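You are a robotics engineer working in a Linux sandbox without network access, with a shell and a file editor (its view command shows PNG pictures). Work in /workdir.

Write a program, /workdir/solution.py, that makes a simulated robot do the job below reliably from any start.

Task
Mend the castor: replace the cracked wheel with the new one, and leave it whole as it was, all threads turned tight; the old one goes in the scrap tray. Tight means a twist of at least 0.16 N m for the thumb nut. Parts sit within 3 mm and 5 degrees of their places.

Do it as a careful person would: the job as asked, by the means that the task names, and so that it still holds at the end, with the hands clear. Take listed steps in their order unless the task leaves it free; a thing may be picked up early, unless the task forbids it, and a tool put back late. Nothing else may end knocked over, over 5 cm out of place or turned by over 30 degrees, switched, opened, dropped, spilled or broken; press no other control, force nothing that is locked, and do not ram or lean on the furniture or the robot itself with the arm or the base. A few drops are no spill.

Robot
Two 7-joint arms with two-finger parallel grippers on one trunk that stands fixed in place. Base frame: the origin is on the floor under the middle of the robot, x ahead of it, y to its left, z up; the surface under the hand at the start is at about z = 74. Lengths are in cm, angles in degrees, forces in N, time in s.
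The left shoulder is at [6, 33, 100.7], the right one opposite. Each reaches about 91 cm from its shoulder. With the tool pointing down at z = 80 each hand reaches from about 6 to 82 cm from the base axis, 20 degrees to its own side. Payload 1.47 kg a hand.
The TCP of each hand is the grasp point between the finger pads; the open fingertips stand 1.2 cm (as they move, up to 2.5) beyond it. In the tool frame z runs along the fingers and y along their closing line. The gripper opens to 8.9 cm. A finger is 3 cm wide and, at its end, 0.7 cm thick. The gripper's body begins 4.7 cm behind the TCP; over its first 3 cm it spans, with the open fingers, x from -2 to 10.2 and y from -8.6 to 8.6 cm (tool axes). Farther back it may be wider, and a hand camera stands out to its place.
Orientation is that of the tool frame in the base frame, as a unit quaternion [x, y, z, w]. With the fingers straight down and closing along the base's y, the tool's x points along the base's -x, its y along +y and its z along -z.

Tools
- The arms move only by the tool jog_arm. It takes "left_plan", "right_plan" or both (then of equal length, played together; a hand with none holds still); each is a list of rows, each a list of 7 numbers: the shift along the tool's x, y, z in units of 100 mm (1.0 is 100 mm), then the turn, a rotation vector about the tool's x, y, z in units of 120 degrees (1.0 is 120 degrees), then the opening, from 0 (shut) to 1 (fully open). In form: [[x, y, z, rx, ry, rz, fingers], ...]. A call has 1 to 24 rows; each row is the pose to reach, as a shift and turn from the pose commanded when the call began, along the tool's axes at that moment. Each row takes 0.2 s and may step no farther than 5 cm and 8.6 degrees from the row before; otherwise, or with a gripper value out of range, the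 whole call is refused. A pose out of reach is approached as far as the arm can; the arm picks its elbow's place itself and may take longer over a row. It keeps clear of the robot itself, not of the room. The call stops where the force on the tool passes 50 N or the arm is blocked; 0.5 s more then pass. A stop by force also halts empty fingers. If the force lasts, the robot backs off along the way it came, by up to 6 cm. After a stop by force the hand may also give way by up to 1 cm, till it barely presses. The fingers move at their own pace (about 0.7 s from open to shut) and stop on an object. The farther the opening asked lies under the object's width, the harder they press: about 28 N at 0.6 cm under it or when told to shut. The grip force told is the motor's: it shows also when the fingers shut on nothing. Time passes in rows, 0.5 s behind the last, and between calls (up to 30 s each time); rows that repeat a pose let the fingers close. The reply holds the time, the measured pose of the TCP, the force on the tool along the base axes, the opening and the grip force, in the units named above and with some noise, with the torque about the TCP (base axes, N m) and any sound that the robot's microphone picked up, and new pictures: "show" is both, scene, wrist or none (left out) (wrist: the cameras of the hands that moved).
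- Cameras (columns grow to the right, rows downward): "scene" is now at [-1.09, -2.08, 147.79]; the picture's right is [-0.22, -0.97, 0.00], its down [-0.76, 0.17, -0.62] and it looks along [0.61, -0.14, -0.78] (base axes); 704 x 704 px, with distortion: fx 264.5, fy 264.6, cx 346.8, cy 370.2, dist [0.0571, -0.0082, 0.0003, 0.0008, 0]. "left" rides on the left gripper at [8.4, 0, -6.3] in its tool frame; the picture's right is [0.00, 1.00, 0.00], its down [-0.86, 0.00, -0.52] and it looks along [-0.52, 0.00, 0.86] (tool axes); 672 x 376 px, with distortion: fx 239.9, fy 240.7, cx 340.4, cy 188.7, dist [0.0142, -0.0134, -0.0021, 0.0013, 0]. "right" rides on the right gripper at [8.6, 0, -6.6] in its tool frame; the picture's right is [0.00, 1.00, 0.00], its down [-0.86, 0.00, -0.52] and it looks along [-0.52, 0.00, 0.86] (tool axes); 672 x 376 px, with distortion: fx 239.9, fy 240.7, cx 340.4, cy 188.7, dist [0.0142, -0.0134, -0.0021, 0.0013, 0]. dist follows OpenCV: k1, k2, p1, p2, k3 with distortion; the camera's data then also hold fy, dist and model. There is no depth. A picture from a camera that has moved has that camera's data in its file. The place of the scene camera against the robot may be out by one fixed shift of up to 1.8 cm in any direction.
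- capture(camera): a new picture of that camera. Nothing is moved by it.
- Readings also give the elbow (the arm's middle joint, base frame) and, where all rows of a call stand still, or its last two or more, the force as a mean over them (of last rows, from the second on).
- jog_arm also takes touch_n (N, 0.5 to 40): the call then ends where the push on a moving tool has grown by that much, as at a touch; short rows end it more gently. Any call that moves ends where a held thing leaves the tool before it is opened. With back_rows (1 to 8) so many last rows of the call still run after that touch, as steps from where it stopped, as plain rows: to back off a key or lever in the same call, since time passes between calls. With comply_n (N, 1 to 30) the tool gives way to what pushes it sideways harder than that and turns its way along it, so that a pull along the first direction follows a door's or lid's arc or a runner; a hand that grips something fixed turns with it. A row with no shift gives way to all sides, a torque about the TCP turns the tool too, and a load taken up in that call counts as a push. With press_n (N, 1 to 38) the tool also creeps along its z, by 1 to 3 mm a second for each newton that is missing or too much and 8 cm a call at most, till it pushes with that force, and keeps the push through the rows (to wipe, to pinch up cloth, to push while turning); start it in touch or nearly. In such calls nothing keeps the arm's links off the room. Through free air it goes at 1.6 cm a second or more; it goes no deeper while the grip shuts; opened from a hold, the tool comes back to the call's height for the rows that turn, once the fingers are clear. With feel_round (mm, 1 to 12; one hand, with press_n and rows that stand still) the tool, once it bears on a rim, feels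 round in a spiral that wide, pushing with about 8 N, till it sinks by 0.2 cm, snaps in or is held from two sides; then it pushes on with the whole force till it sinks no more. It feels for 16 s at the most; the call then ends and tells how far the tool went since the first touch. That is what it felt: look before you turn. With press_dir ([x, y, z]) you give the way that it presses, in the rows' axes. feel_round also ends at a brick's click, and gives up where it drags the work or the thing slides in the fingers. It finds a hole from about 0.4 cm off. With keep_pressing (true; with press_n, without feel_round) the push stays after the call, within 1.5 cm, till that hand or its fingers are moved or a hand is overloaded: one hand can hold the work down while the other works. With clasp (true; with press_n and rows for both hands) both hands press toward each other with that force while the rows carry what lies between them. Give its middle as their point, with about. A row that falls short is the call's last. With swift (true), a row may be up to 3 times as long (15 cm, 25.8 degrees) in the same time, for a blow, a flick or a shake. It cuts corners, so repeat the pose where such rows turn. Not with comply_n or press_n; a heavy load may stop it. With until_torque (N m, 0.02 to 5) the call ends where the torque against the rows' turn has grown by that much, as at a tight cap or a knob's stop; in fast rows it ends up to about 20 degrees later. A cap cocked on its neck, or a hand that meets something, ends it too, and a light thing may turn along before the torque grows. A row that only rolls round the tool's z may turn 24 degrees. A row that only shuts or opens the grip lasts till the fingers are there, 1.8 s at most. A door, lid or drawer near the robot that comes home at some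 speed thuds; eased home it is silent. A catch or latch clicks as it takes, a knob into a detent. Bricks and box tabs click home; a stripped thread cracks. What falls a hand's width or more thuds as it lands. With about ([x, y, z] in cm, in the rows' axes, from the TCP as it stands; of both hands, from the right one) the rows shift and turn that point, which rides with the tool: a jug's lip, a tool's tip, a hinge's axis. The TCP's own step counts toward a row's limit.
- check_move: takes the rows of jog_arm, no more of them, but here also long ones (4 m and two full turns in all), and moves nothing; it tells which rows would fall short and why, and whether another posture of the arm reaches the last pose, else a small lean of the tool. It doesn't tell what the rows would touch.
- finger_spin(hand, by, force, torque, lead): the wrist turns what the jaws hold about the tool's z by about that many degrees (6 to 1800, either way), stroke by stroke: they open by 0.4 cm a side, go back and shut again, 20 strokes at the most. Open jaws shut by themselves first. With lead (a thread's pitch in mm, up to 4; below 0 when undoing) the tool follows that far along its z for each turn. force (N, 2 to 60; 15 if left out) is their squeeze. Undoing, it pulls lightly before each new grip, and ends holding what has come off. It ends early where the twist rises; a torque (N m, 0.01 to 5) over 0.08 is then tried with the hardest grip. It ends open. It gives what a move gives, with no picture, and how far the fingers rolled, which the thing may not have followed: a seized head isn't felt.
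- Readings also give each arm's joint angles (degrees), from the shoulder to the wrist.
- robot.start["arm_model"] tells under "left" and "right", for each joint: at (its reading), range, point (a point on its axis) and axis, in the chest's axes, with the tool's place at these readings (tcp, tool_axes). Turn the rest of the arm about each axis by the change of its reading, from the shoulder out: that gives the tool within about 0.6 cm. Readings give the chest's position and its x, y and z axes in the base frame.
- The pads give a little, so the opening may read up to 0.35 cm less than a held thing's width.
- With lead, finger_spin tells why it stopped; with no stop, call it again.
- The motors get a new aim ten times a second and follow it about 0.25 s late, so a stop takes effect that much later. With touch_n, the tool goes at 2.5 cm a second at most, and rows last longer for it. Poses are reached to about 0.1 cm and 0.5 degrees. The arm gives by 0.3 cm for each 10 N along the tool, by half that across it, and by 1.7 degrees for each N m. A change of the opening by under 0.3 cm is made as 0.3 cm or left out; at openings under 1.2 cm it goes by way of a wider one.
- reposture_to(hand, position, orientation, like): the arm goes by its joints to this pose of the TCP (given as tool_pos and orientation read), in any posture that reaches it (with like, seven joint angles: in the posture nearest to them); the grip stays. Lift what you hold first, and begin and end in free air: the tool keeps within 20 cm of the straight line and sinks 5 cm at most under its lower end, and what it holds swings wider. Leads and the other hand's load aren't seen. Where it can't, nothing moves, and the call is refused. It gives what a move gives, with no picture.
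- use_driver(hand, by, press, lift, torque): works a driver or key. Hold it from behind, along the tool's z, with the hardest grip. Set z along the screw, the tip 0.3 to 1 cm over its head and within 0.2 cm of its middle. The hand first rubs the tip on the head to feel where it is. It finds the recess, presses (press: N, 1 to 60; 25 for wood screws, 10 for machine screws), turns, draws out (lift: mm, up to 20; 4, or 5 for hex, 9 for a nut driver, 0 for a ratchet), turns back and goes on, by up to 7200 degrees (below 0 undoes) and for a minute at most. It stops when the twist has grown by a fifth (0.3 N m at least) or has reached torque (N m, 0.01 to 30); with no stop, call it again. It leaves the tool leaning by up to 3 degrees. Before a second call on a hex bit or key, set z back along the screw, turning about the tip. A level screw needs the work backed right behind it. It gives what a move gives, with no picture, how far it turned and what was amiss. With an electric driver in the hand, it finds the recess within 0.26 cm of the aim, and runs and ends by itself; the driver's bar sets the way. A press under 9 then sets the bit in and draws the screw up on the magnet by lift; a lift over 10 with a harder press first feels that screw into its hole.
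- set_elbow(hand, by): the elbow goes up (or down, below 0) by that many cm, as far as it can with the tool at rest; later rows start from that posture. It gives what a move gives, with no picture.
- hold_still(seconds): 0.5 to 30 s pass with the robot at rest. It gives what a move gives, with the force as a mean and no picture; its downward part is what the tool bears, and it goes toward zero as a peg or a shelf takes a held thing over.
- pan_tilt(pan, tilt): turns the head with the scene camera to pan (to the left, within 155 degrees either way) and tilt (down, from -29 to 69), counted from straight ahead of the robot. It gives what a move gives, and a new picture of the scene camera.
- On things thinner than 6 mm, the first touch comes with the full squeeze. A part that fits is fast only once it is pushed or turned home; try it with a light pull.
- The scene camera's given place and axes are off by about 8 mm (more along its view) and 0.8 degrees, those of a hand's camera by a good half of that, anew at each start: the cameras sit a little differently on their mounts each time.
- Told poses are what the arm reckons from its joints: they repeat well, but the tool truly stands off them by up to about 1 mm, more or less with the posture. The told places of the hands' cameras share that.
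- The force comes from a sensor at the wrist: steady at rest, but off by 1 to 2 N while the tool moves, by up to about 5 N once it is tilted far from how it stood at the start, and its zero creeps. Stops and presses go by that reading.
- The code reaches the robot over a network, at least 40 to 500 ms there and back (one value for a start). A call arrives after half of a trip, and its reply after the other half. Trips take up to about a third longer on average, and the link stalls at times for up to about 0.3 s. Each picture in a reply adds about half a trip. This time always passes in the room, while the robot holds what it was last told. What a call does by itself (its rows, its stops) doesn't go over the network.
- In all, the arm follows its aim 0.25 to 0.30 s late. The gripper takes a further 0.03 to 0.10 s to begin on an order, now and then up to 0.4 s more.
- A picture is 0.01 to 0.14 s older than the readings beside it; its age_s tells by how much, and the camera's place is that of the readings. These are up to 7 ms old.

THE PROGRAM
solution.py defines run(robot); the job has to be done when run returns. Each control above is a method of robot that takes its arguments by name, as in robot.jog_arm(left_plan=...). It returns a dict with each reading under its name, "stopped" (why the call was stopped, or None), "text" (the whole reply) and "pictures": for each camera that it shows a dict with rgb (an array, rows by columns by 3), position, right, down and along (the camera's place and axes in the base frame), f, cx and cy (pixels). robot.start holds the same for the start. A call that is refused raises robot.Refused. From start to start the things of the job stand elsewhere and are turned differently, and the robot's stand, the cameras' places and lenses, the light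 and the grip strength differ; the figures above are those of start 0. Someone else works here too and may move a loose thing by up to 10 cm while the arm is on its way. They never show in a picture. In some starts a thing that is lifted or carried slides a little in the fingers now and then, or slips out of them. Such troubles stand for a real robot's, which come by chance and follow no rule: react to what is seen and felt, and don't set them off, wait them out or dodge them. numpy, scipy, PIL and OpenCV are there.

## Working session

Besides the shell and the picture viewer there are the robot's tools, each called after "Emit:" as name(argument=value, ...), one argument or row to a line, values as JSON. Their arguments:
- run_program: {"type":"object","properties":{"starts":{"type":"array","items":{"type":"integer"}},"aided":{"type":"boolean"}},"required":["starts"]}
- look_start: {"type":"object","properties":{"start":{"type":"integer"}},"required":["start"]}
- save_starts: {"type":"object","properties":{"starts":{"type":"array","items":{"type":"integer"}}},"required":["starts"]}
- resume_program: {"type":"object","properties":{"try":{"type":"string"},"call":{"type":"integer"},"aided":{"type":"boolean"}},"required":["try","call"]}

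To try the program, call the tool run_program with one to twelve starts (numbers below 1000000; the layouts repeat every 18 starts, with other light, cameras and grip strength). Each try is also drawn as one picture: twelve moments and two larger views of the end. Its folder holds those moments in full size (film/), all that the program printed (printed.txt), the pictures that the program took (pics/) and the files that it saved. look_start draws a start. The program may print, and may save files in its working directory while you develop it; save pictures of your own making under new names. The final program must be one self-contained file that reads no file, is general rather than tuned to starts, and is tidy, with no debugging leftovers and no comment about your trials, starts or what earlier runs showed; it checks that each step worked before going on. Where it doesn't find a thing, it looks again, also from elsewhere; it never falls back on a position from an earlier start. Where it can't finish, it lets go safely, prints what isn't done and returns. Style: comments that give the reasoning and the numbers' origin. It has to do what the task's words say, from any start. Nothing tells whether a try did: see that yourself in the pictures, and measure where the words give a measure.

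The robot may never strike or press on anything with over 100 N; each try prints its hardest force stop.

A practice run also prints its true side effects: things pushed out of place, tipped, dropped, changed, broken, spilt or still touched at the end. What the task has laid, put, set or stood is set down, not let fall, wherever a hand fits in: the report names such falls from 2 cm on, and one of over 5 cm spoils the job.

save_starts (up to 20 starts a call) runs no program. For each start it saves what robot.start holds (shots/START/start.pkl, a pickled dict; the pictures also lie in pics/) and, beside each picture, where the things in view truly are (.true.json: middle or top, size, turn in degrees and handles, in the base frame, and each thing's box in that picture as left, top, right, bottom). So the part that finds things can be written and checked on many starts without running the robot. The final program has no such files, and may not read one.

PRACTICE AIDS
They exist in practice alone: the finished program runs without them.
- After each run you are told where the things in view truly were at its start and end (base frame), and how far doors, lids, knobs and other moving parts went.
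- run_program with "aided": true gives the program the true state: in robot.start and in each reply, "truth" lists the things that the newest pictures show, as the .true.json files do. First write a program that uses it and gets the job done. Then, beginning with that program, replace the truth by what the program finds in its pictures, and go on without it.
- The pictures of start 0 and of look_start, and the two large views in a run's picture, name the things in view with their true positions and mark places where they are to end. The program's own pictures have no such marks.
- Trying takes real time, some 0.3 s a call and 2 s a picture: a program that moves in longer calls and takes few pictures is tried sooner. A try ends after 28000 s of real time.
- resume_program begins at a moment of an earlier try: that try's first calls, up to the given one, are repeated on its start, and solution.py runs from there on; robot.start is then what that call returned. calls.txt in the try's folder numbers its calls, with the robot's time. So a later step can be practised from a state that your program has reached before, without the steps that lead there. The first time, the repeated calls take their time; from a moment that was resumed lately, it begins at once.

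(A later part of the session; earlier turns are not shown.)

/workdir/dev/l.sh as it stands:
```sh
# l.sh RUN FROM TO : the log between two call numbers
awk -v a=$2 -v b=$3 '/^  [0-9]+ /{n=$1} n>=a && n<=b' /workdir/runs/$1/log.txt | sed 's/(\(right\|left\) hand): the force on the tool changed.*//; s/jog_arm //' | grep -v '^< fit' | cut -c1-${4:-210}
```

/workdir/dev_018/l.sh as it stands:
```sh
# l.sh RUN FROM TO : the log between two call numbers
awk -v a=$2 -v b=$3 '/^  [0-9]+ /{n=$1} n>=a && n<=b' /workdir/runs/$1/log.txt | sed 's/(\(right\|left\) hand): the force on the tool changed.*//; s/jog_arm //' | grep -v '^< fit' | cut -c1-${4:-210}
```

Emit:
run_program(
  starts=[53,65,66,67,68,69,70,71,72,73,74,75],
  aided=true,
)

```text
start 53: the program ran to its end; ended at 888 s after 321 calls; force stops 0; side effects: none; picture: runs/024_start53/film.png
truly, at the start (base frame, cm): new wheel middle [58.3, 21.4, 75.9], turned -103.0 degrees; brass collar middle [66.0, 0.0, 83.1], turned -90.0 degrees; thumb nut middle [66.0, 0.0, 84.4], turned -90.0 degrees; axle cap middle [66.0, 0.0, 86.5], turned -90.0 degrees; cracked wheel middle [66.0, 0.0, 80.7], turned -90.0 degrees; scrap tray top [63.9, -36.0, 74.4], turned -90.0 degrees; scrap tray middle [63.9, -36.0, 75.5], turned -90.0 degrees
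truly, at the end (base frame, cm): new wheel middle [66.0, 0.0, 80.7], turned -119.0 degrees; brass collar middle [66.0, -0.1, 83.1], turned -67.0 degrees; thumb nut middle [66.0, 0.0, 84.4], turned 90.0 degrees; axle cap middle [66.0, 0.0, 86.5], turned -89.0 degrees; cracked wheel middle [63.9, -35.9, 76.3], turned -143.0 degrees; scrap tray top [63.9, -36.0, 74.4], turned -90.0 degrees; scrap tray middle [63.9, -36.0, 75.5], turned -90.0 degrees
Done: the castor is mended and the cracked wheel is in the tray.
snags: 1 ['84 t=335.6 SNAG in put_down: the collar has left the fingers'] cpu 19 elbow (114.18, 98) tilts [0, 0, 0, 0, 0]

start 65: the program ran to its end; ended at 928 s after 317 calls; force stops 0; side effects: none; picture: runs/024_start65/film.png
truly, at the start (base frame, cm): new wheel middle [66.2, 28.2, 75.9], turned 14.0 degrees; brass collar middle [71.0, 10.0, 83.1], turned -90.0 degrees; thumb nut middle [71.0, 10.0, 84.4], turned -90.0 degrees; axle cap middle [71.0, 10.0, 86.5], turned -90.0 degrees; cracked wheel middle [71.0, 10.0, 80.7], turned -90.0 degrees; scrap tray top [59.5, -24.1, 74.4], turned -77.0 degrees
truly, at the end (base frame, cm): new wheel middle [71.0, 10.0, 80.7], turned -2.0 degrees; brass collar middle [71.0, 10.0, 83.1], turned -91.0 degrees; thumb nut middle [71.0, 10.0, 84.4], turned 87.0 degrees; axle cap middle [71.0, 10.0, 86.6], turned -89.0 degrees; cracked wheel middle [59.5, -24.0, 76.3], turned -140.0 degrees; scrap tray top [59.5, -24.1, 74.4], turned -77.0 degrees; scrap tray middle [59.5, -24.1, 75.5], turned -77.0 degrees
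Done: the castor is mended and the cracked wheel is in the tray.
snags: 0 [] cpu 19 elbow (113.51, 53) tilts [0, 0, 0, 0, 0]

start 66: the program ran to its end; ended at 1027 s after 321 calls; force stops 0; side effects: none; picture: runs/024_start66/film.png
truly, at the start (base frame, cm): new wheel middle [62.4, 27.4, 75.9], turned 179.0 degrees; brass collar middle [66.0, 5.0, 83.1], turned -90.0 degrees; thumb nut middle [66.0, 5.0, 84.4], turned -90.0 degrees; axle cap middle [66.0, 5.0, 86.5], turned -90.0 degrees; cracked wheel middle [66.0, 5.0, 80.7], turned -90.0 degrees; scrap tray top [53.0, -23.7, 74.4], turned -60.0 degrees; scrap tray middle [53.0, -23.7, 75.5], turned -60.0 degrees
truly, at the end (base frame, cm): new wheel middle [66.0, 5.0, 80.7], turned 160.0 degrees; brass collar middle [65.9, 5.0, 83.1], turned -83.0 degrees; thumb nut middle [66.0, 5.0, 84.4], turned 81.0 degrees; axle cap middle [66.0, 5.0, 86.5], turned -90.0 degrees; cracked wheel middle [52.9, -23.6, 76.3], turned -136.0 degrees; scrap tray top [53.0, -23.7, 74.4], turned -60.0 degrees; scrap tray middle [53.0, -23.7, 75.5], turned -60.0 degrees
Done: the castor is mended and the cracked wheel is in the tray.
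snags: 0 [] cpu 18 elbow (113.8, 23) tilts [0, 0, 0, 0, 0]

start 67: the program ran to its end; ended at 952 s after 346 calls; force stops 0; side effects: none; picture: runs/024_start67/film.png
truly, at the start (base frame, cm): new wheel middle [52.0, 25.5, 75.9], turned -15.0 degrees; brass collar middle [61.0, 10.0, 83.1], turned -90.0 degrees; thumb nut middle [61.0, 10.0, 84.4], turned -90.0 degrees; axle cap middle [61.0, 10.0, 86.5], turned -90.0 degrees; cracked wheel middle [61.0, 10.0, 80.7], turned -90.0 degrees; scrap tray top [57.2, -19.5, 74.4], turned -84.0 degrees; scrap tray middle [57.2, -19.5, 75.5], turned -84.0 degrees
truly, at the end (base frame, cm): new wheel middle [61.0, 10.0, 80.7], turned -29.0 degrees; brass collar middle [61.0, 10.0, 83.1], turned -89.0 degrees; thumb nut middle [61.0, 10.0, 84.4], turned 86.0 degrees; axle cap middle [61.0, 10.0, 86.5], turned -32.0 degrees; cracked wheel middle [57.3, -19.4, 76.3], turned -142.0 degrees; scrap tray top [57.2, -19.5, 74.4], turned -84.0 degrees; lid middle [93.0, -46.0, 89.3], turned -105.0 degrees; scrap tray middle [57.2, -19.5, 75.5], turned -84.0 degrees
Done: the castor is mended and the cracked wheel is in the tray.
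snags: 1 ['283 t=841.8 SNAG in pick: the fingers shut to 0.0 cm, not on the cap'] cpu 23 elbow (114.18, 28) tilts [0, 0, 0, 0, 0]

start 68: the program ran to its end; ended at 1004 s after 373 calls; force stops 0; side effects: none; picture: runs/024_start68/film.png
truly, at the start (base frame, cm): new wheel middle [55.4, 27.7, 75.9], turned 167.0 degrees; brass collar middle [61.0, 5.0, 83.1], turned -90.0 degrees; thumb nut middle [61.0, 5.0, 84.4], turned -90.0 degrees; axle cap middle [61.0, 5.0, 86.5], turned -90.0 degrees; cracked wheel middle [61.0, 5.0, 80.7], turned -90.0 degrees; scrap tray top [53.7, -29.1, 74.4], turned -72.0 degrees
truly, at the end (base frame, cm): new wheel middle [61.1, 5.0, 80.7], turned 151.0 degrees; brass collar middle [61.0, 5.0, 83.1], turned -71.0 degrees; thumb nut middle [61.0, 5.0, 84.4], turned 96.0 degrees; axle cap middle [61.0, 5.0, 86.5], turned -91.0 degrees; cracked wheel middle [53.7, -29.0, 76.3], turned -148.0 degrees; scrap tray top [53.7, -29.1, 74.4], turned -72.0 degrees; scrap tray middle [53.7, -29.1, 75.5], turned -72.0 degrees; lid middle [93.0, -51.0, 89.3], turned -105.0 degrees
Done: the castor is mended and the cracked wheel is in the tray.
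snags: 2 ['160 t=483.3 SNAG in reach_for: the fingers met something on their way to the new wheel', '223 t=596.5 SNAG in pick: the collar has left the fingers'] cpu 24 elbow (117.09, 28) tilts [0, 0, 0, 0, 0]

start 69: the program ran to its end; ended at 986 s after 342 calls; force stops 0; side effects: none; picture: runs/024_start69/film.png
truly, at the start (base frame, cm): new wheel middle [51.3, 25.0, 75.9], turned -89.0 degrees; brass collar middle [71.0, 10.0, 83.1], turned -90.0 degrees; thumb nut middle [71.0, 10.0, 84.4], turned -90.0 degrees; axle cap middle [71.0, 10.0, 86.5], turned -90.0 degrees; cracked wheel middle [71.0, 10.0, 80.7], turned -90.0 degrees; scrap tray top [69.5, -23.4, 74.4], turned -119.0 degrees
truly, at the end (base frame, cm): new wheel middle [71.0, 10.0, 80.7], turned -98.0 degrees; brass collar middle [71.0, 10.0, 83.1], turned -28.0 degrees; thumb nut middle [71.0, 10.0, 84.4], turned 86.0 degrees; axle cap middle [71.0, 10.0, 86.6], turned -90.0 degrees; cracked wheel middle [69.5, -23.4, 76.3], turned -138.0 degrees; scrap tray top [69.5, -23.4, 74.4], turned -119.0 degrees; scrap tray middle [69.5, -23.4, 75.5], turned -119.0 degrees
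Done: the castor is mended and the cracked wheel is in the tray.
snags: 1 ['195 t=564.3 SNAG in pick: the collar has left the fingers'] cpu 22 elbow (113.51, 96) tilts [0, 0, 0, 0, 0]

start 70: the program ran to its end; ended at 977 s after 347 calls; force stops 0; side effects: none; picture: runs/024_start70/film.png
truly, at the start (base frame, cm): new wheel middle [58.0, 24.5, 75.9], turned -115.0 degrees; brass collar middle [66.0, 5.0, 83.1], turned -90.0 degrees; thumb nut middle [66.0, 5.0, 84.4], turned -90.0 degrees; axle cap middle [66.0, 5.0, 86.5], turned -90.0 degrees; cracked wheel middle [66.0, 5.0, 80.7], turned -90.0 degrees; scrap tray top [76.5, -25.6, 74.4], turned -117.0 degrees
truly, at the end (base frame, cm): new wheel middle [66.0, 5.0, 80.7], turned -129.0 degrees; brass collar middle [66.0, 5.0, 83.1], turned -89.0 degrees; thumb nut middle [66.0, 5.0, 84.4], turned 89.0 degrees; axle cap middle [66.0, 5.0, 86.5], turned -90.0 degrees; cracked wheel middle [76.4, -25.4, 76.3], turned 130.0 degrees; scrap tray top [76.5, -25.6, 74.4], turned -117.0 degrees
Done: the castor is mended and the cracked wheel is in the tray.
snags: 1 ['161 t=497.3 SNAG in reach_for: the fingers met something on their way to the new wheel'] cpu 21 elbow (112.59, 137) tilts [0, 0, 0, 0, 0]

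start 71: the program ran to its end; ended at 928 s after 322 calls; force stops 0; side effects: none; picture: runs/024_start71/film.png
truly, at the start (base frame, cm): new wheel middle [58.3, 21.4, 75.9], turned -103.0 degrees; brass collar middle [66.0, 0.0, 83.1], turned -90.0 degrees; thumb nut middle [66.0, 0.0, 84.4], turned -90.0 degrees; axle cap middle [66.0, 0.0, 86.5], turned -90.0 degrees; cracked wheel middle [66.0, 0.0, 80.7], turned -90.0 degrees; scrap tray top [63.9, -36.0, 74.4], turned -90.0 degrees
truly, at the end (base frame, cm): new wheel middle [66.0, 0.0, 80.7], turned -119.0 degrees; brass collar middle [66.0, -0.1, 83.1], turned -90.0 degrees; thumb nut middle [66.0, 0.0, 84.4], turned 49.0 degrees; axle cap middle [66.0, 0.0, 86.6], turned -90.0 degrees; cracked wheel middle [63.9, -35.9, 76.3], turned -147.0 degrees; scrap tray top [63.9, -36.0, 74.4], turned -90.0 degrees; scrap tray middle [63.9, -36.0, 75.5], turned -90.0 degrees
Done: the castor is mended and the cracked wheel is in the tray.
snags: 1 ['65 t=303.9 SNAG in put_down: the thumb nut has left the fingers'] cpu 19 elbow (114.1, 99) tilts [0, 0, 0, 0, 0]

start 72: the program ran to its end; ended at 948 s after 335 calls; force stops 0; side effects: none; picture: runs/024_start72/film.png
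truly, at the start (base frame, cm): new wheel middle [47.6, 14.4, 75.9], turned -88.0 degrees; brass collar middle [66.0, -5.0, 83.1], turned -90.0 degrees; thumb nut middle [66.0, -5.0, 84.4], turned -90.0 degrees; axle cap middle [66.0, -5.0, 86.5], turned -90.0 degrees; cracked wheel middle [66.0, -5.0, 80.7], turned -90.0 degrees; scrap tray top [65.8, -37.1, 74.4], turned -71.0 degrees
truly, at the end (base frame, cm): new wheel middle [66.0, -5.0, 80.7], turned -112.0 degrees; brass collar middle [65.9, -5.0, 83.1], turned 94.0 degrees; thumb nut middle [66.0, -5.0, 84.4], turned -136.0 degrees; axle cap middle [66.0, -5.0, 86.5], turned -90.0 degrees; cracked wheel middle [65.8, -37.1, 76.3], turned -119.0 degrees; scrap tray top [65.8, -37.1, 74.4], turned -71.0 degrees; scrap tray middle [65.8, -37.1, 75.5], turned -71.0 degrees
Done: the castor is mended and the cracked wheel is in the tray.
snags: 2 ['75 t=332.0 SNAG in draw_off: the collar has left the fingers', '179 t=524.3 SNAG in pick: the fingers shut to 0.0 cm, not on the collar'] cpu 20 elbow (114.4, 28) tilts [0, 0, 0, 0, 0]

start 73: the program ran to its end; ended at 913 s after 319 calls; force stops 0; side effects: none; picture: runs/024_start73/film.png
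truly, at the start (base frame, cm): new wheel middle [67.7, 34.4, 75.9], turned -79.0 degrees; thumb nut middle [66.0, 10.0, 84.4], turned -90.0 degrees; axle cap middle [66.0, 10.0, 86.5], turned -90.0 degrees; cracked wheel middle [66.0, 10.0, 80.7], turned -90.0 degrees; scrap tray top [65.9, -26.2, 74.4], turned -100.0 degrees
truly, at the end (base frame, cm): new wheel middle [66.0, 10.0, 80.7], turned -101.0 degrees; brass collar middle [66.0, 10.0, 83.1], turned -89.0 degrees; thumb nut middle [66.0, 10.0, 84.4], turned 90.0 degrees; axle cap middle [66.0, 10.0, 86.5], turned -90.0 degrees; cracked wheel middle [65.9, -26.1, 76.3], turned -144.0 degrees; scrap tray top [65.9, -26.2, 74.4], turned -100.0 degrees; scrap tray middle [65.9, -26.2, 75.5], turned -100.0 degrees
Done: the castor is mended and the cracked wheel is in the tray.
snags: 0 [] cpu 19 elbow (114.5, 28) tilts [0, 0, 0, 0, 0]

start 74: the program ran to its end; ended at 938 s after 347 calls; force stops 0; side effects: none; picture: runs/024_start74/film.png
truly, at the start (base frame, cm): new wheel middle [62.3, 24.0, 75.9], turned -29.0 degrees; brass collar middle [61.0, -10.0, 83.1], turned -90.0 degrees; thumb nut middle [61.0, -10.0, 84.4], turned -90.0 degrees; axle cap middle [61.0, -10.0, 86.5], turned -90.0 degrees; cracked wheel middle [61.0, -10.0, 80.7], turned -90.0 degrees; scrap tray top [50.3, -43.8, 74.4], turned -85.0 degrees; scrap tray middle [50.3, -43.8, 75.5], turned -85.0 degrees
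truly, at the end (base frame, cm): new wheel middle [61.1, -10.0, 80.7], turned -79.0 degrees; thumb nut middle [61.0, -10.0, 84.4], turned -109.0 degrees; axle cap middle [61.0, -10.0, 86.5], turned -90.0 degrees; cracked wheel middle [50.2, -43.8, 76.3], turned -130.0 degrees; scrap tray top [50.3, -43.8, 74.4], turned -85.0 degrees; scrap tray middle [50.3, -43.8, 75.5], turned -85.0 degrees
Done: the castor is mended and the cracked wheel is in the tray.
snags: 2 ['99 t=372.8 SNAG in draw_off: the cracked wheel has left the fingers', '160 t=479.2 SNAG in put_down: something is in the way of the new wheel'] cpu 20 elbow (113.68, 21) tilts [0, 0, 0, 0, 0]

start 75: the program ran to its end; ended at 869 s after 314 calls; force stops 0; side effects: none; picture: runs/024_start75/film.png
truly, at the start (base frame, cm): new wheel middle [60.1, 16.4, 75.9], turned -167.0 degrees; brass collar middle [61.0, -5.0, 83.1], turned -90.0 degrees; thumb nut middle [61.0, -5.0, 84.4], turned -90.0 degrees; axle cap middle [61.0, -5.0, 86.5], turned -90.0 degrees; cracked wheel middle [61.0, -5.0, 80.7], turned -90.0 degrees; scrap tray top [47.9, -34.2, 74.4], turned -115.0 degrees; scrap tray middle [47.9, -34.2, 75.5], turned -115.0 degrees
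truly, at the end (base frame, cm): axle spacer middle [61.0, -5.0, 78.2], turned -90.0 degrees; new wheel middle [61.0, -5.0, 80.7], turned 148.0 degrees; brass collar middle [61.0, -5.0, 83.1], turned -133.0 degrees; thumb nut middle [61.0, -5.0, 84.4], turned -101.0 degrees; axle cap middle [61.0, -5.0, 86.5], turned -90.0 degrees; cracked wheel middle [48.0, -34.1, 76.3], turned -119.0 degrees; scrap tray top [47.9, -34.2, 74.4], turned -115.0 degrees; scrap tray middle [47.9, -34.2, 75.5], turned -115.0 degrees; lid middle [93.0, -61.0, 89.3], turned -105.0 degrees
Done: the castor is mended and the cracked wheel is in the tray.
snags: 0 [] cpu 21 elbow (117.79, 26) tilts [0, 0, 0, 0, 0]
```

```bash
cd /workdir; sh dev/l.sh 024_start74 148 172 230 | grep -v "^<" | cut -c1-260; grep -h "HOLD" runs/024_*/log.txt | grep -c "ok=False"; grep -H "HOLD" runs/024_*/log.txt | grep "ok=False" | cut -c1-200
```

```text
  148 460.8 l {'touch_n': 4} p[62.18, 23.93, 81.64] F[0.2, -0.4, 0.3] w5.4 g0.0 J[18, 30, -10, 103, 6, 48, -94] 
  149 463.4 l {'touch_n': 3.0} p[62.25, 23.95, 79.09] F[0.0, -0.4, 0.0] w5.4 g0.0 J[18, 32, -9, 104, 7, 45, -94] 
  150 465.1 l  p[62.24, 23.95, 79.11] F[0.0, -0.2, 0.2] w3.43 g27.6 J[18, 32, -9, 104, 7, 45, -94] 
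  151 465.9 l {'show': 'wrist'} p[62.25, 23.95, 79.11] F[0.2, -0.4, 0.2] w3.43 g27.7 J[18, 32, -9, 104, 7, 45, -94] 
      T new wheel [62.3, 24.0, 75.9] 0; brass col [40.0, -28.0, 74.5] 0; thumb nut [38.0, -17.0, 74.7] 0; axle cap [44.1, -22.0, 74.9] 0; cracked w [50.2, -43.8, 76.3] 0
HOLD 151 new wheel ok=True fresh hold [-0.04, 3.24, 0.15] est Pose([62.25, 24.0, 75.87],tilt 0.1 yaw 81) err [-0.05, 0.0, -0.03] true tilt 0
  152 467.0 l  p[62.19, 23.94, 80.06] F[0.1, -0.3, -2.1] w3.43 g27.8 J[18, 31, -10, 104, 7, 46, -94] 
  153 468.8 l  p[62.23, 24.0, 90.96] F[0.0, -0.1, -1.9] w3.43 g28.1 J[19, 22, -12, 98, 5, 61, -93] 
> put_away(left)
> free_spot(left, (38.98, 0), right)
> put_down(left, [38.98, -0.02, 73.96])
  154 469.6 l  p[62.18, 24.01, 92.69] F[0.1, -0.2, -2.3] w3.43 g28.5 J[19, 21, -12, 96, 4, 63, -93] 
  155 472.1 l  p[38.85, 0.03, 92.76] F[0.4, 0.2, -1.8] w3.43 g28.6 J[38, 1, 7, 122, 0, 56, -90] 
  156 473.5 l  p[38.88, 0.05, 83.6] F[0.2, -0.2, -1.5] w3.43 g27.6 J[38, 10, 8, 128, -2, 42, -89] 
  157 474.3 l {'show': 'wrist'} p[38.88, 0.04, 83.63] F[0.2, -0.1, -1.7] w3.43 g27.5 J[38, 10, 8, 128, -2, 42, -89] 
      T new wheel [38.9, 0.0, 80.4] 0; brass col [40.0, -28.0, 74.5] 0; thumb nut [38.0, -17.0, 74.7] 0; axle cap [44.1, -22.0, 74.9] 0; cracked w [50.2, -43.8, 76.3] 0
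HOLD 157 new wheel ok=True  hold [-0.03, 3.21, 0.21] est Pose([38.9, 0.06, 80.42],tilt 0.3 yaw 45) err [0.0, 0.06, 0.02] true tilt 0
  158 475.2 l  p[38.88, -0.07, 83.65] F[-0.1, -0.2, -1.6] w3.43 g28.1 J[38, 10, 8, 128, -2, 42, -88] 
  159 477.7 l {'touch_n': 4} p[38.94, -0.03, 80.11] F[0.2, 0.0, -1.5] w3.43 g27.9 J[41, 15, 4, 129, -2, 36, -89] 
  160 479.2 l {'touch_n': 3.0} p[38.99, -0.07, 79.78] F[0.0, -0.4, -1.6] w3.43 g27.5 J[41, 15, 4, 129, -2, 36, -89] ["stopped in row 5 
!! 160 t=479.2 SNAG in put_down: something is in the way of the new wheel
> back_off()
  161 482.7 l {'touch_n': 15} p[38.93, -0.09, 86.73] F[0.2, -0.3, -1.8] w3.43 g27.5 J[40, 7, 5, 126, -1, 47, -89] 
  162 485.9 l {'touch_n': 15} p[38.86, -0.05, 92.74] F[0.0, -0.2, -2.0] w3.43 g28.3 J[40, 2, 5, 122, -1, 57, -89] 
  163 486.9 r  p[54.02, -50.02, 105.94] F[-0.7, 0.4, 0.0] w8.88 g0.0 J[-28, 6, 9, 94, -1, 80, -89] 
> step()
  164 488.0 pan_tilt None 
      T new wheel [38.9, -0.1, 88.9] 0; brass col [40.0, -28.0, 74.5] 0; thumb nut [38.0, -17.0, 74.7] 0; axle cap [44.1, -22.0, 74.9] 0; cracked w [50.2, -43.8, 76.3] 0
> put_away(left)
> free_spot(left, (38.98, 0), right)
> put_down(left, [36.98, 18.98, 73.96])
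  165 490.5 l  p[37.01, 18.82, 92.79] F[0.0, -0.2, -1.6] w3.43 g28.3 J[29, -23, -4, 146, -2, 57, -88] 
  166 492.1 l  p[36.98, 18.93, 83.62] F[-0.2, -0.4, -1.5] w3.43 g28.1 J[29, -12, -4, 154, -2, 38, -89] 
  167 493.8 l {'show': 'wrist'} p[36.99, 18.92, 83.57] F[0.0, -0.3, -1.8] w3.43 g28.0 J[29, -12, -4, 154, -2, 38, -89] 
      T new wheel [37.0, 18.9, 79.7] 0; brass col [40.0, -28.0, 74.5] 0; thumb nut [38.0, -17.0, 74.7] 0; axle cap [44.1, -22.0, 74.9] 0; cracked w [50.2, -43.8, 76.3] 0
HOLD 167 new wheel ok=True  hold [-0.02, 3.87, -0.01] est Pose([37.01, 18.95, 79.7],tilt 0.2 yaw 65) err [0.01, 0.05, 0.0] true tilt 0
  168 494.7 l  p[36.99, 18.92, 83.57] F[0.1, -0.3, -1.7] w3.43 g27.9 J[29, -12, -4, 154, -2, 38, -89] 
  169 496.7 l {'touch_n': 4} p[37.03, 18.99, 80.73] F[-0.1, -0.5, -1.7] w3.43 g27.6 J[29, -7, -5, 155, -1, 32, -89] 
  170 498.8 l {'touch_n': 3.0} p[37.04, 19.0, 79.81] F[-0.2, -0.4, -1.7] w3.43 g27.6 J[29, -5, -5, 155, -1, 30, -89] ["stopped in row 7 
> let_go(left)
  171 500.0 l  p[37.05, 19.0, 79.82] F[-0.2, -0.5, 0.1] w5.4 g0.0 J[29, -5, -5, 155, -1, 30, -89] 
  172 501.0 l  p[37.0, 19.02, 81.8] F[-0.5, -0.2, -0.1] w5.4 g0.0 J[29, -8, -5, 154, -1, 34, -89] 
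0
```

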